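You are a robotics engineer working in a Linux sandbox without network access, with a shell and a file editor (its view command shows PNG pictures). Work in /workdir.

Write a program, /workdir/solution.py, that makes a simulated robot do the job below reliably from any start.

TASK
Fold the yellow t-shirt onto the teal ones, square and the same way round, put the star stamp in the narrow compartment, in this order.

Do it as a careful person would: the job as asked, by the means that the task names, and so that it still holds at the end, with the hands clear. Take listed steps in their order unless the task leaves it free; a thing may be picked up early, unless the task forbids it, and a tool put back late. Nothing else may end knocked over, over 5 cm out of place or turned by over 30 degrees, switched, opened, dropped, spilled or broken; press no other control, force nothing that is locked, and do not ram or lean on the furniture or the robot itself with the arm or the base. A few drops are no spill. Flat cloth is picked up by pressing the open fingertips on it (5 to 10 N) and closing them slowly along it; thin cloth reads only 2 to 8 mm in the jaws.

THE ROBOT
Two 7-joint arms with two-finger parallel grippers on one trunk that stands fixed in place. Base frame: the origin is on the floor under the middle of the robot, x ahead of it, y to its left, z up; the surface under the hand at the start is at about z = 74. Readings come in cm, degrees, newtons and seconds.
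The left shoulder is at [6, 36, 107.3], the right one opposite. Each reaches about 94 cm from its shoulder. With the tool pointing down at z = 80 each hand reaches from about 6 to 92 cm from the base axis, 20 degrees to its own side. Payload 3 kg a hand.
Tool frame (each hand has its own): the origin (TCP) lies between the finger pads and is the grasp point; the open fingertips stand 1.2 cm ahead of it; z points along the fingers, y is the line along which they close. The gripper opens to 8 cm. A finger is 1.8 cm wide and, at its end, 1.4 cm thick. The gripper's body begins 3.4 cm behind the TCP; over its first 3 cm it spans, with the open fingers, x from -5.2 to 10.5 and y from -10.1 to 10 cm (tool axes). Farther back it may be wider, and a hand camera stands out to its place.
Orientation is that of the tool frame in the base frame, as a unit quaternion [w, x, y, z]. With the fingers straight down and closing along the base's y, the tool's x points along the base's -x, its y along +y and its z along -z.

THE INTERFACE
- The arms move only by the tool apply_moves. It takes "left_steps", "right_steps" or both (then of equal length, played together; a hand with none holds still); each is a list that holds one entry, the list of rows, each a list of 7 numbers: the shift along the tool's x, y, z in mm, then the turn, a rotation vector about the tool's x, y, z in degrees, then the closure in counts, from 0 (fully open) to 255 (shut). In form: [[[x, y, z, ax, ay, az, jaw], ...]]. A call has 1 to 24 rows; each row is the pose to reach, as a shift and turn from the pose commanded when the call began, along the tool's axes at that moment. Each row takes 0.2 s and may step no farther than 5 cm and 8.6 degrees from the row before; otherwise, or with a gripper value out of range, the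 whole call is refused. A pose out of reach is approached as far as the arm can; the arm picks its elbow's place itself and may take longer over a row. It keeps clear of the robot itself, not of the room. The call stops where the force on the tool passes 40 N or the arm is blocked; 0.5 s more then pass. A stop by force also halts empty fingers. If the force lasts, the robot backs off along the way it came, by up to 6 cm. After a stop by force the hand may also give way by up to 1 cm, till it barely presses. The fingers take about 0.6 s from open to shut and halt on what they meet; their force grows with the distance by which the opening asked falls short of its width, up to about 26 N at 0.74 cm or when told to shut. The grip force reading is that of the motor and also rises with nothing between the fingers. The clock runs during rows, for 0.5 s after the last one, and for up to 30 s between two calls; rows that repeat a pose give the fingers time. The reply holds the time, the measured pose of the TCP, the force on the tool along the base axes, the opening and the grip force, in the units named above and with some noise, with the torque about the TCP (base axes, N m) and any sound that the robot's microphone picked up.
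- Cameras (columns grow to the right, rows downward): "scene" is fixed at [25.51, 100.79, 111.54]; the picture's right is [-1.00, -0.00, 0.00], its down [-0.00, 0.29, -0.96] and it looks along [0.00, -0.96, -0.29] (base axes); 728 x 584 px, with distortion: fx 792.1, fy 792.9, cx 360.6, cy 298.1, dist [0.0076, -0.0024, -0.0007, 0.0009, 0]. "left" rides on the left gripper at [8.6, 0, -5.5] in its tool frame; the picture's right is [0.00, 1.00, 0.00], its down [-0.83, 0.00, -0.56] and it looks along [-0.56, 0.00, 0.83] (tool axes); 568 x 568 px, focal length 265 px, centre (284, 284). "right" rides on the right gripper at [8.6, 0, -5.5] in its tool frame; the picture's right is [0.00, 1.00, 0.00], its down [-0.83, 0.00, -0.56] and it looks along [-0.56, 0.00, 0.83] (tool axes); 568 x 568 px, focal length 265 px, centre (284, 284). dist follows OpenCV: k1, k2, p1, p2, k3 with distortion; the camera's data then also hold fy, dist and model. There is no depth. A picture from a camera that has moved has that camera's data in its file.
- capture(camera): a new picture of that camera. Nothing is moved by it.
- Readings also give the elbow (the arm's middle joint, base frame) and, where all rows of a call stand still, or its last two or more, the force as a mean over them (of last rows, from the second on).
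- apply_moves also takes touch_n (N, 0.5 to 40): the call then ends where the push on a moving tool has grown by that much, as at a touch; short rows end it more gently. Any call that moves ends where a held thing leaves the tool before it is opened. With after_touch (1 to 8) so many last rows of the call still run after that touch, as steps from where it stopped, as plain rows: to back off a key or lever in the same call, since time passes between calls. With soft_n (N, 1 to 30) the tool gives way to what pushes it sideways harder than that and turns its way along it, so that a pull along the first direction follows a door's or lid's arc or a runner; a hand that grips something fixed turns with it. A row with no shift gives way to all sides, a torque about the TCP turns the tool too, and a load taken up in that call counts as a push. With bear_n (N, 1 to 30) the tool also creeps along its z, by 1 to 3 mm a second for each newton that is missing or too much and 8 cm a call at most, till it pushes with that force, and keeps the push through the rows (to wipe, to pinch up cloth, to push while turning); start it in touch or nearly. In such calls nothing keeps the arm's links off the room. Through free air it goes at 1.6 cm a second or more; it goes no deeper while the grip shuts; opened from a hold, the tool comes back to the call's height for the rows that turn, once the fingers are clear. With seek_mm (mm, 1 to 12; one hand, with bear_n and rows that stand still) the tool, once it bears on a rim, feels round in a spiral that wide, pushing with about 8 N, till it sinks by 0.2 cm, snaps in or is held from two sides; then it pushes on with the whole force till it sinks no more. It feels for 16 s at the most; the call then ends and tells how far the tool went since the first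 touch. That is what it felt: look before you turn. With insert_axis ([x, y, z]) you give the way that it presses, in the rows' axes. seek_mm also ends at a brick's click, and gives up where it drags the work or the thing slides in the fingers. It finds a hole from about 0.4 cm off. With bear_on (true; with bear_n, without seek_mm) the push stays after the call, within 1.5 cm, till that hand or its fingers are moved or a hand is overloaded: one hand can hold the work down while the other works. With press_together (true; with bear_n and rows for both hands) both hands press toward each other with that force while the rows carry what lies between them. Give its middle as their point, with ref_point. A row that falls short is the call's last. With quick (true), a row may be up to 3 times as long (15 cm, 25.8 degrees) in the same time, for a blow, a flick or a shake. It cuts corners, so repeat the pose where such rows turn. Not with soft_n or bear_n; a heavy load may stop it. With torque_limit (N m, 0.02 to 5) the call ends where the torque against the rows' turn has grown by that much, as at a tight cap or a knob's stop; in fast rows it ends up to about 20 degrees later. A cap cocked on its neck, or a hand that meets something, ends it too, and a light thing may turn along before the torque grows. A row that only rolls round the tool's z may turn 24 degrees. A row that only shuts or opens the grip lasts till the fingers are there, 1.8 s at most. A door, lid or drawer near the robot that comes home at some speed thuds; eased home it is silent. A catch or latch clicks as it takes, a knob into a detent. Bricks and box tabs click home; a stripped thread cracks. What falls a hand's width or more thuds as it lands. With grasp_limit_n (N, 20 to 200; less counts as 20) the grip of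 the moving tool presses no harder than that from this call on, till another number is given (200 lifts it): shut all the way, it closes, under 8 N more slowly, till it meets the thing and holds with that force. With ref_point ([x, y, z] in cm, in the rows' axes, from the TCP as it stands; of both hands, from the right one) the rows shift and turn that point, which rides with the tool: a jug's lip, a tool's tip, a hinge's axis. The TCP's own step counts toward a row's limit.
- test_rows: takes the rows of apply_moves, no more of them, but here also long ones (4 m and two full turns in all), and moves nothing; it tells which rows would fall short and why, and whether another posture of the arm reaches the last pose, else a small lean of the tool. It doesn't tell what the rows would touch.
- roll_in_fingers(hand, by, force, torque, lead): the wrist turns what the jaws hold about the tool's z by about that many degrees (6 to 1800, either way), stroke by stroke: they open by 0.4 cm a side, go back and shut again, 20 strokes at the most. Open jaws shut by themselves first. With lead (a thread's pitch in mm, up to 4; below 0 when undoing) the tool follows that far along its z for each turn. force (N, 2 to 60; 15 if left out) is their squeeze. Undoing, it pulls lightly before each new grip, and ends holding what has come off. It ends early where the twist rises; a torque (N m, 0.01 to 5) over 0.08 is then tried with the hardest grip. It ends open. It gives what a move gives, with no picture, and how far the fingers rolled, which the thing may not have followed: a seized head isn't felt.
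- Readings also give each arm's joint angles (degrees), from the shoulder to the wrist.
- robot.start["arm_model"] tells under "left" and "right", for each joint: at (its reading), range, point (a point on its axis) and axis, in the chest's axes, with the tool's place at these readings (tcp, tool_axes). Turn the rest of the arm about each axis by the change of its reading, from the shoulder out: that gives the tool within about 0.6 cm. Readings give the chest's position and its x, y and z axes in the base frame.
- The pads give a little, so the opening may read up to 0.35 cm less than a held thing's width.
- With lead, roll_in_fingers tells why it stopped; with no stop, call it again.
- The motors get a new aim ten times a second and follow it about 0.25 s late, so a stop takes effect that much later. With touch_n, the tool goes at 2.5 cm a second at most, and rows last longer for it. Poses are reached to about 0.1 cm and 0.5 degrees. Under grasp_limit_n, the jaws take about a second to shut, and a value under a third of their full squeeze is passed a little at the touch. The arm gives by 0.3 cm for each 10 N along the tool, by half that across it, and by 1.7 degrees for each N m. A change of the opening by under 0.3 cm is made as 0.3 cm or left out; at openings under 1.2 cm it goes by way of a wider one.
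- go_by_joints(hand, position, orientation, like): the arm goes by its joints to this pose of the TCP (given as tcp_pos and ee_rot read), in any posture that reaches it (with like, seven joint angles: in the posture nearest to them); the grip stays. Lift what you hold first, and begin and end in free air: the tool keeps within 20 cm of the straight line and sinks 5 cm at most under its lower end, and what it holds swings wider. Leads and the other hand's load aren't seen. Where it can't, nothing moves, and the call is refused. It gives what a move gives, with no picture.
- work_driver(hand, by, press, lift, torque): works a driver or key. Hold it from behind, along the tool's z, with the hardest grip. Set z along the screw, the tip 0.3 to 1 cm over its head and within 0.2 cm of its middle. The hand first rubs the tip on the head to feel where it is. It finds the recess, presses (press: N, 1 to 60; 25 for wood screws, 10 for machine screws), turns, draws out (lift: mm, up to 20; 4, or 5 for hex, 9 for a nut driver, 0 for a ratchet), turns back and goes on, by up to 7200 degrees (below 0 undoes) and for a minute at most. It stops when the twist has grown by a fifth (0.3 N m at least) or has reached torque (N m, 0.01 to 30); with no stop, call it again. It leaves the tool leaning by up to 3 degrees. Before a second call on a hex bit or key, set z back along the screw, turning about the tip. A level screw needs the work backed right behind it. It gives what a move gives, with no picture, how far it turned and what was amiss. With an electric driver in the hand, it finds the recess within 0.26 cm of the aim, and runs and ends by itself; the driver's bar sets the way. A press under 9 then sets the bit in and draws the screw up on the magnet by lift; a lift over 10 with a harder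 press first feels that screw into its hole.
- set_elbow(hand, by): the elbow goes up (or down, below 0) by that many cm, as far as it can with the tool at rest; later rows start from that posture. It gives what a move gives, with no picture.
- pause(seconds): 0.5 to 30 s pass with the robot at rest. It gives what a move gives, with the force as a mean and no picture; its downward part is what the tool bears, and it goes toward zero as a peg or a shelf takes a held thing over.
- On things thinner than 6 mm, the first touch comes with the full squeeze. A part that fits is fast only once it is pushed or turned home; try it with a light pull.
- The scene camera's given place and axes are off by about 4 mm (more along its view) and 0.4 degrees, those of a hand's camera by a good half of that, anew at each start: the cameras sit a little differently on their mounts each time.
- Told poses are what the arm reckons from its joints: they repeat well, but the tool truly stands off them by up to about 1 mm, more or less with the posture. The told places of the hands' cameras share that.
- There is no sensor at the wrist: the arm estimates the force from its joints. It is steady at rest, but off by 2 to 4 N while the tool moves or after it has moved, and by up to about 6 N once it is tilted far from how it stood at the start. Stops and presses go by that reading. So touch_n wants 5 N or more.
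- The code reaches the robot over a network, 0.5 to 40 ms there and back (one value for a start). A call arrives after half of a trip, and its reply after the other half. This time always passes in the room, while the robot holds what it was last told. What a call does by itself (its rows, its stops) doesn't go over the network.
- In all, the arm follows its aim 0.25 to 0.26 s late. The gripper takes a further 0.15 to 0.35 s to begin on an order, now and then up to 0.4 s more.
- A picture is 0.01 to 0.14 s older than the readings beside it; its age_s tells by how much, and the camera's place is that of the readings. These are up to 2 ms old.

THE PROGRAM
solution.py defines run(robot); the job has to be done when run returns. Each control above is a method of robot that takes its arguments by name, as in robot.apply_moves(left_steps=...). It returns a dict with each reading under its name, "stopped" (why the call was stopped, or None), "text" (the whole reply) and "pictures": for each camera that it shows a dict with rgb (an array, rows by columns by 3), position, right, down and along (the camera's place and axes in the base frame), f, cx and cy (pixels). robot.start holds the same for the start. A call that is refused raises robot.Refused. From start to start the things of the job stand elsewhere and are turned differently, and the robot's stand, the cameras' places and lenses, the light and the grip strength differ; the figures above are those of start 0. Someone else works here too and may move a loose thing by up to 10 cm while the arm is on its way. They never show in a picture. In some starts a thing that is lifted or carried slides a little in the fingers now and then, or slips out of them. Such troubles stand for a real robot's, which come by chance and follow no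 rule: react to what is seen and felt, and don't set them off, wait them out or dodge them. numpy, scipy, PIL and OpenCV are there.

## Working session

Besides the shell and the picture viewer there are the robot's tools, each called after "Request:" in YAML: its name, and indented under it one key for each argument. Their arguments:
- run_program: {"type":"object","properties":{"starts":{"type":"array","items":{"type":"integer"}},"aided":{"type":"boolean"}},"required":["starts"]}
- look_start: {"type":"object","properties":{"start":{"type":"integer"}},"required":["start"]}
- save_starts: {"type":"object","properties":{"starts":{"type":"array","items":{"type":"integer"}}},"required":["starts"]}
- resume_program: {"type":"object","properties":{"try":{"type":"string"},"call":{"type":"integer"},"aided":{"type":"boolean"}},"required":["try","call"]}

Start 0 reads:
time_s: 0.0
left_tcp_pos: [47.78, 8.33, 105.85]
left_ee_rot: [0.0, 0.001, 1.0, 0.001]
left_force: [0.0, 0.0, 0.0]
left_torque: [0.0, 0.0, 0.0]
left_finger_gap: 8.0
left_finger_force: 0.1
left_joint angles: [27.2, -7.1, 6.2, 128.7, 0.8, 58.4, 32.8]
left_elbow: [9.41, 33.31, 139.69]
right_tcp_pos: [44.95, -30.92, 104.34]
right_ee_rot: [0.0, 0.0, 1.0, 0.0]
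right_force: [0.0, 0.0, 0.0]
right_torque: [0.0, 0.0, 0.0]
right_finger_gap: 8.0
right_finger_force: 0.1
right_joint angles: [2.6, -25.5, 4.7, 148.9, 2.5, 56.6, 5.5]
right_elbow: [-0.21, -35.6, 139.39]
chest position: [-0.0, 0.02, 107.31]
chest axes: [[1.0, 0.0004, 0.0], [-0.0004, 1.0, 0.0], [0.0, 0.0, 1.0]]
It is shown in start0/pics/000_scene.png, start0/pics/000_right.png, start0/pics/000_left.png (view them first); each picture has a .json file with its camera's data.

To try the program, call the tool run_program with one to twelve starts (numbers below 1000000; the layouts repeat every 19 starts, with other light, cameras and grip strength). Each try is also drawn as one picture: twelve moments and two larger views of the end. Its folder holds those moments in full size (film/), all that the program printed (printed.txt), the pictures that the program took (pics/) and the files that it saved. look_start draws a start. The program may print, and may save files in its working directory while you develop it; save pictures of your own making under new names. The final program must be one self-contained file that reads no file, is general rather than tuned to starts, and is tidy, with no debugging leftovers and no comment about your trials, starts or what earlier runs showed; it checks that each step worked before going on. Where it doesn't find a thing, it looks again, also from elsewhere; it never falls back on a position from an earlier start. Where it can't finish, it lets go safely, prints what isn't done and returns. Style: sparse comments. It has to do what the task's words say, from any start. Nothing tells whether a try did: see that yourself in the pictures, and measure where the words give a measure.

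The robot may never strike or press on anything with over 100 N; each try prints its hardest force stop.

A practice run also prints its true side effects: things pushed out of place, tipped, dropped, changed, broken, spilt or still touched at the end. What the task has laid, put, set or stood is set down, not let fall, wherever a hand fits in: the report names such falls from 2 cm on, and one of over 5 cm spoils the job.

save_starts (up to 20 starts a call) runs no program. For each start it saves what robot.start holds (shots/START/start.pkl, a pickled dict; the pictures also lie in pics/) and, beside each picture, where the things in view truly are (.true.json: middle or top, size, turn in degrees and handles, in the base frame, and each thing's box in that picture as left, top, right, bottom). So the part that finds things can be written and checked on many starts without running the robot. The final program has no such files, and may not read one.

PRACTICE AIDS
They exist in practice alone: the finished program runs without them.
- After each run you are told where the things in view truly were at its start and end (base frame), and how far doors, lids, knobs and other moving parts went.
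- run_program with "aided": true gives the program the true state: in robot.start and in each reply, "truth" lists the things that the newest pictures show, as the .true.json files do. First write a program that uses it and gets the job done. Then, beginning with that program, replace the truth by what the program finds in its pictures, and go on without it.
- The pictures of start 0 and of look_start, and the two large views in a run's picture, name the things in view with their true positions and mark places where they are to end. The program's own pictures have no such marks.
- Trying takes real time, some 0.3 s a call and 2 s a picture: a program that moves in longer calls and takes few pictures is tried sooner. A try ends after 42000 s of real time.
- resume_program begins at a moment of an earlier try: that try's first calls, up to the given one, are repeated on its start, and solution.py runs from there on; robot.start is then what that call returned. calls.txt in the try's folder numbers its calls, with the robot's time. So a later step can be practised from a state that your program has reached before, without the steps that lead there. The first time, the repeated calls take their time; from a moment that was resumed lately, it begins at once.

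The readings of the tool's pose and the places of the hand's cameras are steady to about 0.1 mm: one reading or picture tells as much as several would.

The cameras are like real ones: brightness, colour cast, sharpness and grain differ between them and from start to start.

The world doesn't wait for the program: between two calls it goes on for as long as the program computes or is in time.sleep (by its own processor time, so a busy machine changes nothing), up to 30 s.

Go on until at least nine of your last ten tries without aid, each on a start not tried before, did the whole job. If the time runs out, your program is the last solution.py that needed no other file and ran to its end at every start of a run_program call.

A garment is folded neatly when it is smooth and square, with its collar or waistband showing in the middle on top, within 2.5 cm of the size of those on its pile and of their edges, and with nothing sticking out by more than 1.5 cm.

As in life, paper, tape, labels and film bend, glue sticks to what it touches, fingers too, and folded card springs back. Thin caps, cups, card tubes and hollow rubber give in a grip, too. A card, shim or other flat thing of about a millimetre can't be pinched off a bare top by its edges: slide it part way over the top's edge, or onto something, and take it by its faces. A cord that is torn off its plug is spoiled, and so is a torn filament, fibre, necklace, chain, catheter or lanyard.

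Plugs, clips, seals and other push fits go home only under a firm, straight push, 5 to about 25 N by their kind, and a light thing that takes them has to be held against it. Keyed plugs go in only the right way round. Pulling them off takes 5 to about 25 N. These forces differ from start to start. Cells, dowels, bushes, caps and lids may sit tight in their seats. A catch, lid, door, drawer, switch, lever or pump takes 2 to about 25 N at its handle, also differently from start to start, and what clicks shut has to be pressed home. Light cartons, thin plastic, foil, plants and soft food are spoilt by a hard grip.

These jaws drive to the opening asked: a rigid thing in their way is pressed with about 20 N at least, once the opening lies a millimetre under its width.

```bash
cd /workdir; ls -laR . | head -50; cat start0/pics/*.json; nproc; free -g; python3 --version
```

```text
.:
total 16
drwxr-xr-x  4 agent agent 4096 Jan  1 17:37 .
drwxr-xr-x 22 root  root  4096 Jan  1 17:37 ..
drwxr-xr-x  2 agent agent 4096 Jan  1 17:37 pics
drwxr-xr-x  3 agent agent 4096 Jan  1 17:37 start0

./pics:
total 8
drwxr-xr-x 2 agent agent 4096 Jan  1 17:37 .
drwxr-xr-x 4 agent agent 4096 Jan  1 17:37 ..

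./start0:
total 12
drwxr-xr-x 3 agent agent 4096 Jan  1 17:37 .
drwxr-xr-x 4 agent agent 4096 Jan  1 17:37 ..
drwxr-xr-x 2 agent agent 4096 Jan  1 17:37 pics

./start0/pics:
total 1316
drwxr-xr-x 2 agent agent   4096 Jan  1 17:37 .
drwxr-xr-x 3 agent agent   4096 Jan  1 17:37 ..
-rw-r--r-- 1 agent agent    192 Jan  1  1970 000_left.json
-rw-r--r-- 1 agent agent 462294 Jan  1  1970 000_left.png
-rw-r--r-- 1 agent agent    194 Jan  1  1970 000_right.json
-rw-r--r-- 1 agent agent 407370 Jan  1  1970 000_right.png
-rw-r--r-- 1 agent agent    274 Jan  1  1970 000_scene.json
-rw-r--r-- 1 agent agent 451364 Jan  1  1970 000_scene.png
{"position": [39.17, 8.3, 111.19], "right": [0.0016, 1.0, 0.0008], "down": [0.8266, -0.0018, 0.5627], "along": [0.5627, -0.0002, -0.8266], "f": 264.6, "cx": 284.0, "cy": 284.0, "age_s": 0.098}{"position": [36.46, -30.88, 109.86], "right": [0.0001, 1.0, 0.0004], "down": [0.8272, -0.0003, 0.5619], "along": [0.5619, 0.0004, -0.8272], "f": 264.6, "cx": 284.0, "cy": 284.0, "age_s": 0.107}{"position": [25.51, 100.79, 111.54], "right": [-1.0, -0.0024, 0.0], "down": [-0.0007, 0.2932, -0.9561], "along": [0.0023, -0.9561, -0.2932], "f": 792.1, "cx": 360.6, "cy": 298.1, "fy": 792.9, "dist": [0.0076, -0.0024, -0.0007, 0.0009, 0], "model": "radial", "age_s": 0.104}2
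               total        used        free      shared  buff/cache   available
Mem:               3           0           3           0           0           3
Swap:              0           0           0
Python 3.13.15
```

View /workdir/start0/pics/000_scene.png

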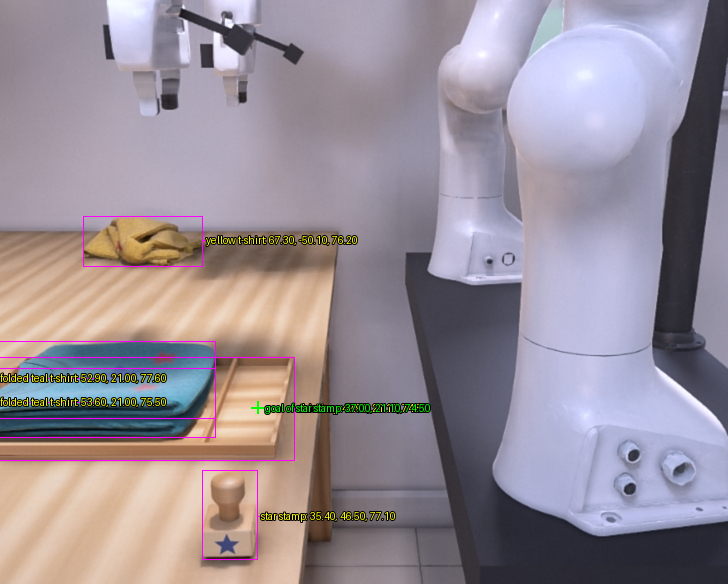

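View /workdir/start0/pics/000_right.png

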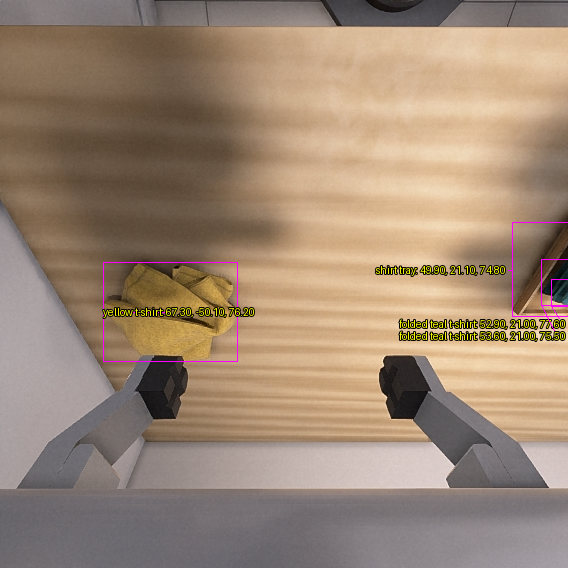

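View /workdir/start0/pics/000_left.png

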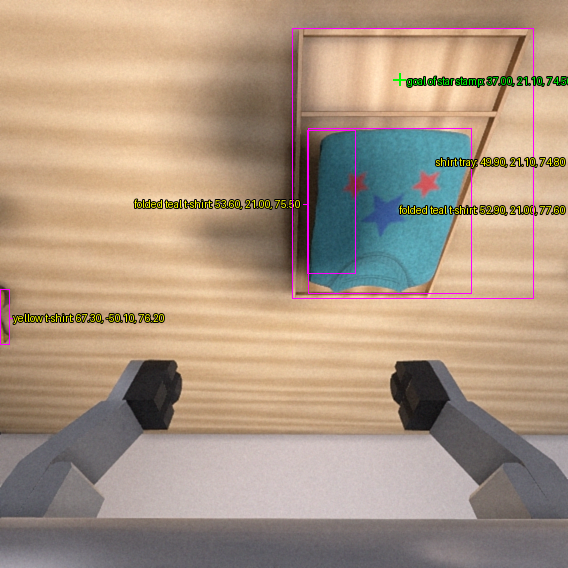

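Request:
save_starts:
  starts: [0,1,2,3,4,5,6,7,8,9,10,11,12,13,14,15,16,17,18]

```text
shots/0: start.pkl, pics/000_scene.true.json, pics/000_right.true.json, pics/000_left.true.json
shots/1: start.pkl, pics/000_scene.true.json, pics/000_right.true.json, pics/000_left.true.json
shots/2: start.pkl, pics/000_scene.true.json, pics/000_right.true.json, pics/000_left.true.json
shots/3: start.pkl, pics/000_scene.true.json, pics/000_right.true.json, pics/000_left.true.json
shots/4: start.pkl, pics/000_scene.true.json, pics/000_right.true.json, pics/000_left.true.json
shots/5: start.pkl, pics/000_scene.true.json, pics/000_right.true.json, pics/000_left.true.json
shots/6: start.pkl, pics/000_scene.true.json, pics/000_right.true.json, pics/000_left.true.json
shots/7: start.pkl, pics/000_scene.true.json, pics/000_right.true.json, pics/000_left.true.json
shots/8: start.pkl, pics/000_scene.true.json, pics/000_right.true.json, pics/000_left.true.json
shots/9: start.pkl, pics/000_scene.true.json, pics/000_right.true.json, pics/000_left.true.json
shots/10: start.pkl, pics/000_scene.true.json, pics/000_right.true.json, pics/000_left.true.json
shots/11: start.pkl, pics/000_scene.true.json, pics/000_right.true.json, pics/000_left.true.json
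shots/12: start.pkl, pics/000_scene.true.json, pics/000_right.true.json, pics/000_left.true.json
shots/13: start.pkl, pics/000_scene.true.json, pics/000_right.true.json, pics/000_left.true.json
shots/14: start.pkl, pics/000_scene.true.json, pics/000_right.true.json, pics/000_left.true.json
shots/15: start.pkl, pics/000_scene.true.json, pics/000_right.true.json, pics/000_left.true.json
shots/16: start.pkl, pics/000_scene.true.json, pics/000_right.true.json, pics/000_left.true.json
shots/17: start.pkl, pics/000_scene.true.json, pics/000_right.true.json, pics/000_left.true.json
shots/18: start.pkl, pics/000_scene.true.json, pics/000_right.true.json, pics/000_left.true.json
```

```bash
cd /workdir; ls -R shots/0; cat shots/0/pics/*.true.json; python3 -c "
import pickle
d=pickle.load(open('shots/0/start.pkl','rb'))
for k,v in d.items():
    if k=='pictures':
        for c,p in v.items(): print(c,{a:(b.shape if hasattr(b,'shape') else b) for a,b in p.items()})
    else: print(k,v)
"; pip list 2>/dev/null; which gcc g++ cc clang
```

```text
shots/0:
pics
start.pkl

shots/0/pics:
000_left.json
000_left.png
000_left.true.json
000_right.json
000_right.png
000_right.true.json
000_scene.json
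000_scene.png
000_scene.true.json
{"time_s": 0.0, "things": [{"name": "yellow t-shirt", "centre": [67.3, -50.1, 76.2], "corners": [[56.6, -53.2, 75.5], [68.9, -59.4, 75.7], [77.5, -45.5, 75.1], [60.3, -39.3, 74.5]], "top_z": 80.5, "own_corners": [[62.6, -53.0, 74.3], [67.7, -49.4, 74.2], [71.4, -55.8, 74.1], [61.4, -39.3, 74.2]], "lies_open": 0.22, "neck": [71.4, -46.0, 74.2], "box": [0, 289, 9, 344]}, {"name": "star stamp", "centre": [35.4, 46.5, 77.1], "size": [3.8, 3.8, 6.3], "yaw": -88.0, "tilt": 0, "foot_top_z": [74.0, 80.3]}, {"name": "narrow compartment", "top": [37.0, 21.1, 74.5], "size": [21.0, 5.8], "yaw": -90.0}, {"name": "folded teal t-shirt", "centre": [52.9, 21.0, 77.6], "size": [18.9, 22.9, 2.1], "yaw": -90.0, "tilt": 0, "foot_top_z": [76.6, 78.7], "box": [308, 128, 471, 293]}, {"name": "folded teal t-shirt", "centre": [53.6, 21.0, 75.5], "size": [18.9, 22.9, 2.1], "yaw": -91.0, "tilt": 0, "foot_top_z": [74.3, 76.7], "box": [307, 130, 355, 273]}, {"name": "shirt tray", "centre": [49.9, 21.1, 74.8], "size": [23.0, 33.0, 1.6], "yaw": -90.0, "tilt": 0, "foot_top_z": [74.0, 75.6], "box": [292, 28, 533, 298]}]}{"time_s": 0.0, "things": [{"name": "yellow t-shirt", "centre": [67.3, -50.1, 76.2], "corners": [[56.6, -53.2, 75.5], [68.9, -59.4, 75.7], [77.5, -45.5, 75.1], [60.3, -39.3, 74.5]], "top_z": 80.5, "own_corners": [[62.6, -53.0, 74.3], [67.7, -49.4, 74.2], [71.4, -55.8, 74.1], [61.4, -39.3, 74.2]], "lies_open": 0.22, "neck": [71.4, -46.0, 74.2], "box": [103, 262, 237, 361]}, {"name": "star stamp", "centre": [35.4, 46.5, 77.1], "size": [3.8, 3.8, 6.3], "yaw": -88.0, "tilt": 0, "foot_top_z": [74.0, 80.3]}, {"name": "narrow compartment", "top": [37.0, 21.1, 74.5], "size": [21.0, 5.8], "yaw": -90.0}, {"name": "folded teal t-shirt", "centre": [52.9, 21.0, 77.6],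 "size": [18.9, 22.9, 2.1], "yaw": -90.0, "tilt": 0, "foot_top_z": [76.6, 78.7], "box": [551, 279, 568, 306]}, {"name": "folded teal t-shirt", "centre": [53.6, 21.0, 75.5], "size": [18.9, 22.9, 2.1], "yaw": -91.0, "tilt": 0, "foot_top_z": [74.3, 76.7], "box": [541, 259, 568, 305]}, {"name": "shirt tray", "centre": [49.9, 21.1, 74.8], "size": [23.0, 33.0, 1.6], "yaw": -90.0, "tilt": 0, "foot_top_z": [74.0, 75.6], "box": [512, 222, 568, 316]}]}{"time_s": 0.0, "things": [{"name": "yellow t-shirt", "centre": [67.3, -50.1, 76.2], "corners": [[56.6, -53.2, 75.5], [68.9, -59.4, 75.7], [77.5, -45.5, 75.1], [60.3, -39.3, 74.5]], "top_z": 80.5, "own_corners": [[62.6, -53.0, 74.3], [67.7, -49.4, 74.2], [71.4, -55.8, 74.1], [61.4, -39.3, 74.2]], "lies_open": 0.22, "neck": [71.4, -46.0, 74.2], "box": [83, 216, 202, 266]}, {"name": "star stamp", "centre": [35.4, 46.5, 77.1], "size": [3.8, 3.8, 6.3], "yaw": -88.0, "tilt": 0, "foot_top_z": [74.0, 80.3], "box": [202, 470, 257, 559]}, {"name": "narrow compartment", "top": [37.0, 21.1, 74.5], "size": [21.0, 5.8], "yaw": -90.0}, {"name": "folded teal t-shirt", "centre": [52.9, 21.0, 77.6], "size": [18.9, 22.9, 2.1], "yaw": -90.0, "tilt": 0, "foot_top_z": [76.6, 78.7], "box": [-15, 341, 215, 418]}, {"name": "folded teal t-shirt", "centre": [53.6, 21.0, 75.5], "size": [18.9, 22.9, 2.1], "yaw": -91.0, "tilt": 0, "foot_top_z": [74.3, 76.7], "box": [-15, 368, 215, 437]}, {"name": "shirt tray", "centre": [49.9, 21.1, 74.8], "size": [23.0, 33.0, 1.6], "yaw": -90.0, "tilt": 0, "foot_top_z": [74.0, 75.6], "box": [-15, 357, 294, 460]}]}stopped None
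text time_s: 0.0
left_tcp_pos: [47.78, 8.33, 105.85]
left_ee_rot: [0.0, 0.001, 1.0, 0.001]
left_force: [0.0, 0.0, 0.0]
left_torque: [0.0, 0.0, 0.0]
left_finger_gap: 8.0
left_finger_force: 0.1
left_joint angles: [27.2, -7.1, 6.2, 128.7, 0.8, 58.4, 32.8]
left_elbow: [9.41, 33.31, 139.69]
right_tcp_pos: [44.95, -30.92, 104.34]
right_ee_rot: [0.0, 0.0, 1.0, 0.0]
right_force: [0.0, 0.0, 0.0]
right_torque: [0.0, 0.0, 0.0]
right_finger_gap: 8.0
right_finger_force: 0.1
right_joint angles: [2.6, -25.5, 4.7, 148.9, 2.5, 56.6, 5.5]
right_elbow: [-0.21, -35.6, 139.39]
chest position: [-0.0, 0.02, 107.31]
chest axes: [[1.0, 0.0004, 0.0], [-0.0004, 1.0, 0.0], [0.0, 0.0, 1.0]]
time_s 0.0
left_tcp_pos [47.78, 8.33, 105.85]
left_ee_rot [0.0, 0.001, 1.0, 0.001]
left_force [0.0, 0.0, 0.0]
left_torque [0.0, 0.0, 0.0]
left_finger_gap 8.0
left_finger_force 0.1
left_joint angles [27.2, -7.1, 6.2, 128.7, 0.8, 58.4, 32.8]
left_elbow [9.41, 33.31, 139.69]
right_tcp_pos [44.95, -30.92, 104.34]
right_ee_rot [0.0, 0.0, 1.0, 0.0]
right_force [0.0, 0.0, 0.0]
right_torque [0.0, 0.0, 0.0]
right_finger_gap 8.0
right_finger_force 0.1
right_joint angles [2.6, -25.5, 4.7, 148.9, 2.5, 56.6, 5.5]
right_elbow [-0.21, -35.6, 139.39]
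chest position [-0.0, 0.02, 107.31]
chest axes [[1.0, 0.0004, 0.0], [-0.0004, 1.0, 0.0], [0.0, 0.0, 1.0]]
scene {'position': (3,), 'right': (3,), 'down': (3,), 'along': (3,), 'f': 792.1, 'cx': 360.6, 'cy': 298.1, 'fy': 792.9, 'dist': (5,), 'model': 'radial', 'age_s': 0.104, 'rgb': (584, 728, 3)}
right {'position': (3,), 'right': (3,), 'down': (3,), 'along': (3,), 'f': 264.6, 'cx': 284.0, 'cy': 284.0, 'age_s': 0.107, 'rgb': (568, 568, 3)}
left {'position': (3,), 'right': (3,), 'down': (3,), 'along': (3,), 'f': 264.6, 'cx': 284.0, 'cy': 284.0, 'age_s': 0.098, 'rgb': (568, 568, 3)}
arm_model {'left': {'at': [27.21, -7.09, 6.17, 128.7, 0.84, 58.39, 32.78], 'range': [[-164.0, 164.0], [-99.0, 99.0], [-164.0, 164.0], [6.0, 174.0], [-164.0, 164.0], [-33.0, 179.0], [-209.0, 119.0]], 'point': [[6.0, 36.0, 0.0], [6.0, 36.0, 0.0], [2.53, 37.78, 31.36], [9.36, 33.27, 32.37], [40.39, 13.08, 19.25], [40.39, 13.08, 19.25], [47.78, 8.31, 8.54]], 'axis': [[0.0, 0.0, -1.0], [0.4572, 0.8894, 0.0], [0.1098, -0.0564, -0.9924], [0.5494, 0.8354, 0.0133], [-0.7151, 0.462, 0.5246], [0.5431, 0.8397, 0.0008], [0.0, -0.001, 1.0]], 'slides': [False, False, False, False, False, False, False], 'tcp': [47.78, 8.32, -1.46], 'tool_axes': [[-1.0, 0.0019, 0.0], [0.0019, 1.0, 0.001], [0.0, 0.001, -1.0]]}, 'right': {'at': [2.56, -25.46, 4.7, 148.89, 2.45, 56.55, 5.46], 'range': [[-164.0, 164.0], [-99.0, 99.0], [-164.0, 164.0], [6.0, 174.0], [-164.0, 164.0], [-33.0, 179.0], [-209.0, 119.0]], 'point': [[6.0, -36.0, 0.0], [6.0, -36.0, 0.0], [-7.57, -36.61, 28.53], [-0.18, -35.6, 32.07], [36.19, -31.76, 17.76], [36.19, -31.76, 17.76], [44.94, -30.92, 7.05]], 'axis': [[0.0, 0.0, 1.0], [-0.0447, 0.999, 0.0], [-0.4295, -0.0192, 0.9029], [-0.1185, 0.9923, -0.0352], [0.8303, 0.0796, -0.5517], [-0.0951, 0.9955, 0.0005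], [-0.0006, 0.0004, -1.0]], 'slides': [False, False, False, False, False, False, False], 'tcp': [44.94, -30.92, -2.95], 'tool_axes': [[-1.0, 0.0, 0.0006], [0.0, 1.0, 0.0004], [-0.0006, 0.0004, -1.0]]}}which: no gcc in (/usr/local/sbin:/usr/local/bin:/usr/sbin:/usr/bin:/sbin:/bin)
which: no g++ in (/usr/local/sbin:/usr/local/bin:/usr/sbin:/usr/bin:/sbin:/bin)
which: no cc in (/usr/local/sbin:/usr/local/bin:/usr/sbin:/usr/bin:/sbin:/bin)
which: no clang in (/usr/local/sbin:/usr/local/bin:/usr/sbin:/usr/bin:/sbin:/bin)
```

```bash
cd /workdir; mkdir -p tmp; cat > tmp/mont.py <<'E'
import pickle,cv2,numpy as np,json,glob
for g in range(0,19,5):
    rows=[]
    for s in range(g,min(g+5,19)):
        d=pickle.load(open(f'shots/{s}/start.pkl','rb'))
        ims=[]
        for c in ['scene','right','left']:
            im=d['pictures'][c]['rgb'][:,:,::-1]
            im=cv2.resize(im,(int(im.shape[1]*360/im.shape[0]),360),interpolation=cv2.INTER_AREA)
            ims.append(im)
        r=np.hstack(ims)
        r=np.ascontiguousarray(r)
        cv2.putText(r,str(s),(5,25),0,0.9,(0,0,255),2)
        rows.append(r)
    w=max(r.shape[1] for r in rows)
    rows=[np.pad(r,((0,0),(0,w-r.shape[1]),(0,0))) for r in rows]
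    cv2.imwrite(f'tmp/m{g}.png',np.vstack(rows))
for s in range(19):
    seen={}
    for f in glob.glob(f'shots/{s}/pics/*.true.json'):
        j=json.load(open(f))
        L=j if isinstance(j,list) else j.get('things',j)
        for i,t in enumerate(L):
            t=dict(t); t.pop('box',None)
            seen[json.dumps(t)]=1
    print(s)
    for k in sorted(seen): print('   ',k)
E
python3 tmp/mont.py
```

```text
0
    {"name": "folded teal t-shirt", "centre": [52.9, 21.0, 77.6], "size": [18.9, 22.9, 2.1], "yaw": -90.0, "tilt": 0, "foot_top_z": [76.6, 78.7]}
    {"name": "folded teal t-shirt", "centre": [53.6, 21.0, 75.5], "size": [18.9, 22.9, 2.1], "yaw": -91.0, "tilt": 0, "foot_top_z": [74.3, 76.7]}
    {"name": "narrow compartment", "top": [37.0, 21.1, 74.5], "size": [21.0, 5.8], "yaw": -90.0}
    {"name": "shirt tray", "centre": [49.9, 21.1, 74.8], "size": [23.0, 33.0, 1.6], "yaw": -90.0, "tilt": 0, "foot_top_z": [74.0, 75.6]}
    {"name": "star stamp", "centre": [35.4, 46.5, 77.1], "size": [3.8, 3.8, 6.3], "yaw": -88.0, "tilt": 0, "foot_top_z": [74.0, 80.3]}
    {"name": "yellow t-shirt", "centre": [67.3, -50.1, 76.2], "corners": [[56.6, -53.2, 75.5], [68.9, -59.4, 75.7], [77.5, -45.5, 75.1], [60.3, -39.3, 74.5]], "top_z": 80.5, "own_corners": [[62.6, -53.0, 74.3], [67.7, -49.4, 74.2], [71.4, -55.8, 74.1], [61.4, -39.3, 74.2]], "lies_open": 0.22, "neck": [71.4, -46.0, 74.2]}
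1
    {"name": "folded teal t-shirt", "centre": [55.0, 21.9, 77.6], "size": [18.9, 22.9, 2.1], "yaw": -105.0, "tilt": 0, "foot_top_z": [76.6, 78.7]}
    {"name": "folded teal t-shirt", "centre": [55.6, 21.6, 75.5], "size": [18.9, 22.9, 2.1], "yaw": -106.0, "tilt": 0, "foot_top_z": [74.3, 76.7]}
    {"name": "narrow compartment", "top": [39.7, 26.4, 74.5], "size": [21.0, 5.8], "yaw": -106.0}
    {"name": "shirt tray", "centre": [52.1, 22.9, 74.8], "size": [23.0, 33.0, 1.6], "yaw": -106.0, "tilt": 0, "foot_top_z": [74.0, 75.6]}
    {"name": "star stamp", "centre": [40.8, 49.8, 77.1], "size": [3.8, 3.8, 6.3], "yaw": -118.0, "tilt": 0, "foot_top_z": [74.0, 80.3]}
    {"name": "yellow t-shirt", "centre": [71.3, -41.3, 76.2], "corners": [[61.1, -46.0, 75.5], [74.2, -50.4, 75.6], [80.7, -35.4, 75.0], [62.8, -31.6, 74.5]], "top_z": 80.5, "own_corners": [[67.0, -44.9, 74.3], [71.5, -40.6, 74.2], [76.1, -46.4, 74.1], [63.9, -31.4, 74.2]], "lies_open": 0.22, "neck": [74.7, -36.7, 74.2]}
2
    {"name": "folded teal t-shirt", "centre": [50.5, 12.6, 77.6], "size": [18.9, 22.9, 2.1], "yaw": -109.0, "tilt": 0, "foot_top_z": [76.6, 78.7]}
    {"name": "folded teal t-shirt", "centre": [51.0, 12.5, 75.5], "size": [18.9, 22.9, 2.1], "yaw": -110.0, "tilt": 0, "foot_top_z": [74.3, 76.7]}
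    {"name": "narrow compartment", "top": [35.5, 18.1, 74.5], "size": [21.0, 5.8], "yaw": -109.0}
    {"name": "shirt tray", "centre": [47.6, 13.8, 74.8], "size": [23.0, 33.0, 1.6], "yaw": -109.0, "tilt": 0, "foot_top_z": [74.0, 75.6]}
    {"name": "star stamp", "centre": [33.5, 40.4, 77.1], "size": [3.8, 3.8, 6.3], "yaw": -100.0, "tilt": 0, "foot_top_z": [74.0, 80.3]}
    {"name": "yellow t-shirt", "centre": [59.5, -49.4, 76.2], "corners": [[49.4, -54.1, 75.5], [62.5, -58.5, 75.6], [68.9, -43.5, 75.0], [51.1, -39.7, 74.5]], "top_z": 80.5, "own_corners": [[55.3, -53.0, 74.3], [59.8, -48.8, 74.2], [64.4, -54.5, 74.1], [52.2, -39.6, 74.2]], "lies_open": 0.22, "neck": [63.0, -44.8, 74.2]}
3
    {"name": "folded teal t-shirt", "centre": [47.6, 23.9, 77.6], "size": [18.9, 22.9, 2.1], "yaw": -90.0, "tilt": 0, "foot_top_z": [76.6, 78.7]}
    {"name": "folded teal t-shirt", "centre": [48.3, 23.9, 75.5], "size": [18.9, 22.9, 2.1], "yaw": -91.0, "tilt": 0, "foot_top_z": [74.3, 76.7]}
    {"name": "narrow compartment", "top": [31.7, 24.3, 74.5], "size": [21.0, 5.8], "yaw": -91.0}
    {"name": "shirt tray", "centre": [44.5, 24.1, 74.8], "size": [23.0, 33.0, 1.6], "yaw": -91.0, "tilt": 0, "foot_top_z": [74.0, 75.6]}
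    {"name": "star stamp", "centre": [32.0, 45.9, 77.1], "size": [3.8, 3.8, 6.3], "yaw": -84.0, "tilt": 0, "foot_top_z": [74.0, 80.3]}
    {"name": "yellow t-shirt", "centre": [63.2, -49.6, 76.2], "corners": [[52.2, -51.5, 75.5], [63.7, -59.1, 75.6], [73.8, -46.3, 75.0], [57.5, -38.1, 74.5]], "top_z": 80.5, "own_corners": [[58.2, -52.0, 74.3], [63.6, -49.0, 74.2], [66.6, -55.7, 74.1], [58.6, -38.2, 74.2]], "lies_open": 0.22, "neck": [67.7, -46.0, 74.2]}
4
    {"name": "folded teal t-shirt", "centre": [59.3, 19.9, 77.6], "size": [18.9, 22.9, 2.1], "yaw": -72.0, "tilt": 0, "foot_top_z": [76.6, 78.7]}
    {"name": "folded teal t-shirt", "centre": [60.0, 20.4, 75.5], "size": [18.9, 22.9, 2.1], "yaw": -73.0, "tilt": 0, "foot_top_z": [74.3, 76.7]}
    {"name": "narrow compartment", "top": [44.1, 15.2, 74.5], "size": [21.0, 5.8], "yaw": -72.0}
    {"name": "shirt tray", "centre": [56.4, 19.1, 74.8], "size": [23.0, 33.0, 1.6], "yaw": -72.0, "tilt": 0, "foot_top_z": [74.0, 75.6]}
    {"name": "star stamp", "centre": [42.0, 45.1, 77.1], "size": [3.8, 3.8, 6.3], "yaw": -115.0, "tilt": 0, "foot_top_z": [74.0, 80.3]}
    {"name": "yellow t-shirt", "centre": [74.8, -48.6, 76.2], "corners": [[64.8, -53.7, 75.5], [78.1, -57.5, 75.6], [83.9, -42.3, 75.0], [65.9, -39.3, 74.5]], "top_z": 80.5, "own_corners": [[70.8, -52.4, 74.3], [75.0, -47.9, 74.2], [79.9, -53.4, 74.1], [67.0, -39.1, 74.1]], "lies_open": 0.22, "neck": [78.0, -43.8, 74.2]}
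5
    {"name": "folded teal t-shirt", "centre": [49.7, 23.2, 77.6], "size": [18.9, 22.9, 2.1], "yaw": -71.0, "tilt": 0, "foot_top_z": [76.6, 78.7]}
    {"name": "folded teal t-shirt", "centre": [50.4, 23.7, 75.5], "size": [18.9, 22.9, 2.1], "yaw": -72.0, "tilt": 0, "foot_top_z": [74.3, 76.7]}
    {"name": "narrow compartment", "top": [34.5, 18.4, 74.5], "size": [21.0, 5.8], "yaw": -72.0}
    {"name": "shirt tray", "centre": [46.7, 22.4, 74.8], "size": [23.0, 33.0, 1.6], "yaw": -72.0, "tilt": 0, "foot_top_z": [74.0, 75.6]}
    {"name": "star stamp", "centre": [34.2, 44.0, 77.1], "size": [3.8, 3.8, 6.3], "yaw": -90.0, "tilt": 0, "foot_top_z": [74.0, 80.3]}
    {"name": "yellow t-shirt", "centre": [59.7, -41.5, 76.2], "corners": [[48.5, -40.9, 75.5], [58.0, -50.9, 75.6], [70.7, -40.7, 75.0], [56.7, -29.0, 74.5]], "top_z": 80.5, "own_corners": [[54.3, -42.7, 74.3], [60.2, -41.0, 74.2], [61.6, -48.3, 74.1], [57.8, -29.4, 74.2]], "lies_open": 0.22, "neck": [64.9, -39.0, 74.2]}
6
    {"name": "folded teal t-shirt", "centre": [58.8, 13.4, 77.6], "size": [18.9, 22.9, 2.1], "yaw": -86.0, "tilt": 0, "foot_top_z": [76.6, 78.7]}
    {"name": "folded teal t-shirt", "centre": [59.7, 13.8, 75.5], "size": [18.9, 22.9, 2.1], "yaw": -87.0, "tilt": 0, "foot_top_z": [74.3, 76.7]}
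    {"name": "narrow compartment", "top": [42.9, 12.6, 74.5], "size": [21.0, 5.8], "yaw": -87.0}
    {"name": "shirt tray", "centre": [55.7, 13.4, 74.8], "size": [23.0, 33.0, 1.6], "yaw": -87.0, "tilt": 0, "foot_top_z": [74.0, 75.6]}
    {"name": "star stamp", "centre": [43.2, 34.9, 77.1], "size": [3.8, 3.8, 6.3], "yaw": -103.0, "tilt": 0, "foot_top_z": [74.0, 80.3]}
    {"name": "yellow t-shirt", "centre": [76.5, -55.8, 76.2], "corners": [[65.5, -58.2, 75.5], [77.4, -65.3, 75.6], [86.9, -52.0, 75.0], [70.2, -44.5, 74.5]], "top_z": 80.5, "own_corners": [[71.6, -58.4, 74.3], [76.8, -55.2, 74.2], [80.1, -61.8, 74.1], [71.4, -44.6, 74.2]], "lies_open": 0.22, "neck": [80.8, -52.0, 74.2]}
7
    {"name": "folded teal t-shirt", "centre": [51.9, 18.1, 77.6], "size": [18.9, 22.9, 2.1], "yaw": -91.0, "tilt": 0, "foot_top_z": [76.6, 78.7]}
    {"name": "folded teal t-shirt", "centre": [52.5, 18.1, 75.5], "size": [18.9, 22.9, 2.1], "yaw": -92.0, "tilt": 0, "foot_top_z": [74.3, 76.7]}
    {"name": "narrow compartment", "top": [35.9, 18.7, 74.5], "size": [21.0, 5.8], "yaw": -91.0}
    {"name": "shirt tray", "centre": [48.8, 18.4, 74.8], "size": [23.0, 33.0, 1.6], "yaw": -91.0, "tilt": 0, "foot_top_z": [74.0, 75.6]}
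    {"name": "star stamp", "centre": [36.7, 34.8, 77.1], "size": [3.8, 3.8, 6.3], "yaw": -88.0, "tilt": 0, "foot_top_z": [74.0, 80.3]}
    {"name": "yellow t-shirt", "centre": [61.3, -54.9, 76.2], "corners": [[50.4, -57.2, 75.5], [62.2, -64.4, 75.6], [71.8, -51.2, 75.0], [55.2, -43.6, 74.5]], "top_z": 80.5, "own_corners": [[56.4, -57.5, 74.3], [61.7, -54.3, 74.2], [64.9, -60.9, 74.1], [56.4, -43.6, 74.2]], "lies_open": 0.22, "neck": [65.7, -51.1, 74.2]}
8
    {"name": "folded teal t-shirt", "centre": [54.9, 15.6, 77.6], "size": [18.9, 22.9, 2.1], "yaw": -97.0, "tilt": 0, "foot_top_z": [76.6, 78.7]}
    {"name": "folded teal t-shirt", "centre": [55.6, 15.1, 75.5], "size": [18.9, 22.9, 2.1], "yaw": -98.0, "tilt": 0, "foot_top_z": [74.3, 76.7]}
    {"name": "narrow compartment", "top": [39.1, 17.7, 74.5], "size": [21.0, 5.8], "yaw": -97.0}
    {"name": "shirt tray", "centre": [51.9, 16.1, 74.8], "size": [23.0, 33.0, 1.6], "yaw": -97.0, "tilt": 0, "foot_top_z": [74.0, 75.6]}
    {"name": "star stamp", "centre": [37.1, 40.2, 77.1], "size": [3.8, 3.8, 6.3], "yaw": -66.0, "tilt": 0, "foot_top_z": [74.0, 80.3]}
    {"name": "yellow t-shirt", "centre": [73.7, -53.7, 76.2], "corners": [[62.6, -52.0, 75.5], [71.1, -62.9, 75.6], [84.8, -54.0, 75.0], [71.9, -40.9, 74.5]], "top_z": 80.5, "own_corners": [[68.2, -54.4, 74.3], [74.2, -53.3, 74.2], [74.9, -60.6, 74.1], [73.0, -41.4, 74.2]], "lies_open": 0.22, "neck": [79.1, -51.7, 74.2]}
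9
    {"name": "folded teal t-shirt", "centre": [62.3, 29.6, 77.6], "size": [18.9, 22.9, 2.1], "yaw": -94.0, "tilt": 0, "foot_top_z": [76.6, 78.7]}
    {"name": "folded teal t-shirt", "centre": [63.0, 29.3, 75.5], "size": [18.9, 22.9, 2.1], "yaw": -95.0, "tilt": 0, "foot_top_z": [74.3, 76.7]}
    {"name": "narrow compartment", "top": [46.5, 31.1, 74.5], "size": [21.0, 5.8], "yaw": -95.0}
    {"name": "shirt tray", "centre": [59.3, 30.0, 74.8], "size": [23.0, 33.0, 1.6], "yaw": -95.0, "tilt": 0, "foot_top_z": [74.0, 75.6]}
    {"name": "star stamp", "centre": [49.4, 49.5, 77.1], "size": [3.8, 3.8, 6.3], "yaw": -113.0, "tilt": 0, "foot_top_z": [74.0, 80.3]}
    {"name": "yellow t-shirt", "centre": [70.1, -44.8, 76.2], "corners": [[58.9, -44.5, 75.5], [68.7, -54.3, 75.7], [81.1, -43.7, 75.0], [66.8, -32.4, 74.5]], "top_z": 80.5, "own_corners": [[64.7, -46.2, 74.3], [70.6, -44.3, 74.2], [72.2, -51.5, 74.1], [67.9, -32.7, 74.2]], "lies_open": 0.22, "neck": [75.2, -42.2, 74.2]}
10
    {"name": "folded teal t-shirt", "centre": [63.2, 28.7, 77.6], "size": [18.9, 22.9, 2.1], "yaw": -94.0, "tilt": 0, "foot_top_z": [76.6, 78.7]}
    {"name": "folded teal t-shirt", "centre": [63.9, 28.4, 75.5], "size": [18.9, 22.9, 2.1], "yaw": -95.0, "tilt": 0, "foot_top_z": [74.3, 76.7]}
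    {"name": "narrow compartment", "top": [47.4, 30.1, 74.5], "size": [21.0, 5.8], "yaw": -94.0}
    {"name": "shirt tray", "centre": [60.2, 29.1, 74.8], "size": [23.0, 33.0, 1.6], "yaw": -94.0, "tilt": 0, "foot_top_z": [74.0, 75.6]}
    {"name": "star stamp", "centre": [46.4, 48.9, 77.1], "size": [3.8, 3.8, 6.3], "yaw": -97.0, "tilt": 0, "foot_top_z": [74.0, 80.3]}
    {"name": "yellow t-shirt", "centre": [71.7, -38.8, 76.2], "corners": [[60.7, -40.9, 75.5], [72.4, -48.3, 75.6], [82.2, -35.3, 75.0], [65.8, -27.4, 74.5]], "top_z": 80.5, "own_corners": [[66.7, -41.3, 74.3], [72.1, -38.2, 74.2], [75.2, -44.9, 74.1], [66.9, -27.5, 74.2]], "lies_open": 0.22, "neck": [76.2, -35.2, 74.2]}
11
    {"name": "folded teal t-shirt", "centre": [48.6, 14.5, 77.6], "size": [18.9, 22.9, 2.1], "yaw": -97.0, "tilt": 0, "foot_top_z": [76.6, 78.7]}
    {"name": "folded teal t-shirt", "centre": [49.3, 13.9, 75.5], "size": [18.9, 22.9, 2.1], "yaw": -99.0, "tilt": 0, "foot_top_z": [74.3, 76.7]}
    {"name": "narrow compartment", "top": [32.9, 16.9, 74.5], "size": [21.0, 5.8], "yaw": -98.0}
    {"name": "shirt tray", "centre": [45.6, 15.1, 74.8], "size": [23.0, 33.0, 1.6], "yaw": -98.0, "tilt": 0, "foot_top_z": [74.0, 75.6]}
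    {"name": "star stamp", "centre": [36.2, 35.3, 77.1], "size": [3.8, 3.8, 6.3], "yaw": -61.0, "tilt": 0, "foot_top_z": [74.0, 80.3]}
    {"name": "yellow t-shirt", "centre": [61.3, -60.6, 76.2], "corners": [[50.2, -58.8, 75.5], [58.6, -69.7, 75.6], [72.4, -61.0, 75.0], [59.6, -47.8, 74.5]], "top_z": 80.5, "own_corners": [[55.7, -61.2, 74.3], [61.8, -60.2, 74.2], [62.4, -67.5, 74.1], [60.7, -48.3, 74.2]], "lies_open": 0.22, "neck": [66.7, -58.7, 74.2]}
12
    {"name": "folded teal t-shirt", "centre": [60.2, 26.1, 77.6], "size": [18.9, 22.9, 2.1], "yaw": -94.0, "tilt": 0, "foot_top_z": [76.6, 78.7]}
    {"name": "folded teal t-shirt", "centre": [60.9, 25.8, 75.5], "size": [18.9, 22.9, 2.1], "yaw": -95.0, "tilt": 0, "foot_top_z": [74.3, 76.7]}
    {"name": "narrow compartment", "top": [44.4, 27.6, 74.5], "size": [21.0, 5.8], "yaw": -95.0}
    {"name": "shirt tray", "centre": [57.2, 26.6, 74.8], "size": [23.0, 33.0, 1.6], "yaw": -95.0, "tilt": 0, "foot_top_z": [74.0, 75.6]}
    {"name": "star stamp", "centre": [42.0, 47.0, 77.1], "size": [3.8, 3.8, 6.3], "yaw": -90.0, "tilt": 0, "foot_top_z": [74.0, 80.3]}
    {"name": "yellow t-shirt", "centre": [65.5, -46.6, 76.2], "corners": [[55.0, -50.6, 75.5], [67.8, -55.8, 75.6], [75.2, -41.3, 75.0], [57.6, -36.3, 74.5]], "top_z": 80.5, "own_corners": [[61.0, -49.9, 74.3], [65.8, -45.9, 74.2], [70.0, -51.9, 74.1], [58.8, -36.2, 74.2]], "lies_open": 0.22, "neck": [69.2, -42.2, 74.2]}
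13
    {"name": "folded teal t-shirt", "centre": [57.5, 20.4, 77.6], "size": [18.9, 22.9, 2.1], "yaw": -94.0, "tilt": 0, "foot_top_z": [76.6, 78.7]}
    {"name": "folded teal t-shirt", "centre": [58.2, 20.1, 75.5], "size": [18.9, 22.9, 2.1], "yaw": -95.0, "tilt": 0, "foot_top_z": [74.3, 76.7]}
    {"name": "narrow compartment", "top": [41.7, 21.8, 74.5], "size": [21.0, 5.8], "yaw": -94.0}
    {"name": "shirt tray", "centre": [54.5, 20.8, 74.8], "size": [23.0, 33.0, 1.6], "yaw": -94.0, "tilt": 0, "foot_top_z": [74.0, 75.6]}
    {"name": "star stamp", "centre": [43.5, 47.0, 77.1], "size": [3.8, 3.8, 6.3], "yaw": -113.0, "tilt": 0, "foot_top_z": [74.0, 80.3]}
    {"name": "yellow t-shirt", "centre": [72.5, -49.8, 76.2], "corners": [[61.3, -51.2, 75.5], [72.5, -59.3, 75.7], [83.2, -47.0, 75.0], [67.3, -38.0, 74.5]], "top_z": 80.5, "own_corners": [[67.3, -52.0, 74.3], [72.9, -49.2, 74.2], [75.5, -56.1, 74.1], [68.4, -38.2, 74.2]], "lies_open": 0.22, "neck": [77.2, -46.4, 74.2]}
14
    {"name": "folded teal t-shirt", "centre": [58.0, 28.1, 77.6], "size": [18.9, 22.9, 2.1], "yaw": -98.0, "tilt": 0, "foot_top_z": [76.6, 78.7]}
    {"name": "folded teal t-shirt", "centre": [58.6, 27.4, 75.5], "size": [18.9, 22.9, 2.1], "yaw": -99.0, "tilt": 0, "foot_top_z": [74.3, 76.7]}
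    {"name": "narrow compartment", "top": [42.3, 30.7, 74.5], "size": [21.0, 5.8], "yaw": -99.0}
    {"name": "shirt tray", "centre": [55.0, 28.7, 74.8], "size": [23.0, 33.0, 1.6], "yaw": -99.0, "tilt": 0, "foot_top_z": [74.0, 75.6]}
    {"name": "star stamp", "centre": [44.0, 51.3, 77.1], "size": [3.8, 3.8, 6.3], "yaw": -98.0, "tilt": 0, "foot_top_z": [74.0, 80.3]}
    {"name": "yellow t-shirt", "centre": [66.4, -48.1, 76.2], "corners": [[55.5, -50.6, 75.5], [67.4, -57.5, 75.7], [76.8, -44.2, 75.0], [60.0, -36.9, 74.5]], "top_z": 80.5, "own_corners": [[61.5, -50.8, 74.3], [66.7, -47.5, 74.2], [70.1, -54.0, 74.1], [61.2, -36.9, 74.2]], "lies_open": 0.22, "neck": [70.7, -44.3, 74.2]}
15
    {"name": "folded teal t-shirt", "centre": [54.3, 22.3, 77.6], "size": [18.9, 22.9, 2.1], "yaw": -76.0, "tilt": 0, "foot_top_z": [76.6, 78.7]}
    {"name": "folded teal t-shirt", "centre": [55.0, 23.1, 75.5], "size": [18.9, 22.9, 2.1], "yaw": -77.0, "tilt": 0, "foot_top_z": [74.3, 76.7]}
    {"name": "narrow compartment", "top": [38.8, 18.8, 74.5], "size": [21.0, 5.8], "yaw": -76.0}
    {"name": "shirt tray", "centre": [51.2, 21.8, 74.8], "size": [23.0, 33.0, 1.6], "yaw": -76.0, "tilt": 0, "foot_top_z": [74.0, 75.6]}
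    {"name": "star stamp", "centre": [36.8, 44.3, 77.1], "size": [3.8, 3.8, 6.3], "yaw": -115.0, "tilt": 0, "foot_top_z": [74.0, 80.3]}
    {"name": "yellow t-shirt", "centre": [72.7, -46.4, 76.2], "corners": [[61.8, -43.8, 75.5], [69.4, -55.3, 75.6], [83.7, -47.5, 75.0], [72.0, -33.5, 74.5]], "top_z": 80.5, "own_corners": [[67.1, -46.6, 74.3], [73.3, -46.0, 74.2], [73.4, -53.4, 74.1], [73.0, -34.1, 74.2]], "lies_open": 0.22, "neck": [78.3, -44.9, 74.2]}
16
    {"name": "folded teal t-shirt", "centre": [63.2, 18.7, 77.6], "size": [18.9, 22.9, 2.1], "yaw": -83.0, "tilt": 0, "foot_top_z": [76.6, 78.7]}
    {"name": "folded teal t-shirt", "centre": [64.1, 19.4, 75.5], "size": [18.9, 22.9, 2.1], "yaw": -84.0, "tilt": 0, "foot_top_z": [74.3, 76.7]}
    {"name": "narrow compartment", "top": [47.4, 17.1, 74.5], "size": [21.0, 5.8], "yaw": -84.0}
    {"name": "shirt tray", "centre": [60.1, 18.6, 74.8], "size": [23.0, 33.0, 1.6], "yaw": -84.0, "tilt": 0, "foot_top_z": [74.0, 75.6]}
    {"name": "star stamp", "centre": [47.4, 41.6, 77.1], "size": [3.8, 3.8, 6.3], "yaw": -106.0, "tilt": 0, "foot_top_z": [74.0, 80.3]}
    {"name": "yellow t-shirt", "centre": [80.6, -44.7, 76.2], "corners": [[70.0, -48.1, 75.5], [82.4, -54.0, 75.6], [90.7, -39.9, 75.0], [73.4, -34.0, 74.5]], "top_z": 80.5, "own_corners": [[76.0, -47.7, 74.3], [81.0, -44.0, 74.2], [84.8, -50.3, 74.1], [74.5, -34.0, 74.2]], "lies_open": 0.22, "neck": [84.6, -40.5, 74.2]}
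17
    {"name": "folded teal t-shirt", "centre": [48.2, 21.2, 77.6], "size": [18.9, 22.9, 2.1], "yaw": -79.0, "tilt": 0, "foot_top_z": [76.6, 78.7]}
    {"name": "folded teal t-shirt", "centre": [49.0, 22.0, 75.5], "size": [18.9, 22.9, 2.1], "yaw": -80.0, "tilt": 0, "foot_top_z": [74.3, 76.7]}
    {"name": "narrow compartment", "top": [32.6, 18.4, 74.5], "size": [21.0, 5.8], "yaw": -79.0}
    {"name": "shirt tray", "centre": [45.2, 20.8, 74.8], "size": [23.0, 33.0, 1.6], "yaw": -79.0, "tilt": 0, "foot_top_z": [74.0, 75.6]}
    {"name": "star stamp", "centre": [35.8, 41.0, 77.1], "size": [3.8, 3.8, 6.3], "yaw": -108.0, "tilt": 0, "foot_top_z": [74.0, 80.3]}
    {"name": "yellow t-shirt", "centre": [63.6, -55.7, 76.2], "corners": [[52.4, -55.3, 75.5], [62.1, -65.1, 75.6], [74.6, -54.7, 75.0], [60.4, -43.2, 74.5]], "top_z": 80.5, "own_corners": [[58.2, -57.0, 74.3], [64.1, -55.2, 74.2], [65.6, -62.4, 74.1], [61.5, -43.6, 74.2]], "lies_open": 0.22, "neck": [68.8, -53.1, 74.2]}
18
    {"name": "folded teal t-shirt", "centre": [49.1, 30.6, 77.6], "size": [18.9, 22.9, 2.1], "yaw": -93.0, "tilt": 0, "foot_top_z": [76.6, 78.7]}
    {"name": "folded teal t-shirt", "centre": [49.7, 30.4, 75.5], "size": [18.9, 22.9, 2.1], "yaw": -94.0, "tilt": 0, "foot_top_z": [74.3, 76.7]}
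    {"name": "narrow compartment", "top": [33.2, 31.9, 74.5], "size": [21.0, 5.8], "yaw": -94.0}
    {"name": "shirt tray", "centre": [46.0, 31.0, 74.8], "size": [23.0, 33.0, 1.6], "yaw": -94.0, "tilt": 0, "foot_top_z": [74.0, 75.6]}
    {"name": "star stamp", "centre": [31.0, 47.5, 77.1], "size": [3.8, 3.8, 6.3], "yaw": -102.0, "tilt": 0, "foot_top_z": [74.0, 80.3]}
    {"name": "yellow t-shirt", "centre": [65.0, -44.1, 76.2], "corners": [[54.1, -41.7, 75.5], [61.9, -53.1, 75.6], [76.1, -45.1, 75.0], [64.1, -31.2, 74.5]], "top_z": 80.5, "own_corners": [[59.5, -44.4, 74.3], [65.6, -43.7, 74.2], [65.8, -51.1, 74.1], [65.1, -31.8, 74.2]], "lies_open": 0.22, "neck": [70.6, -42.5, 74.2]}
```

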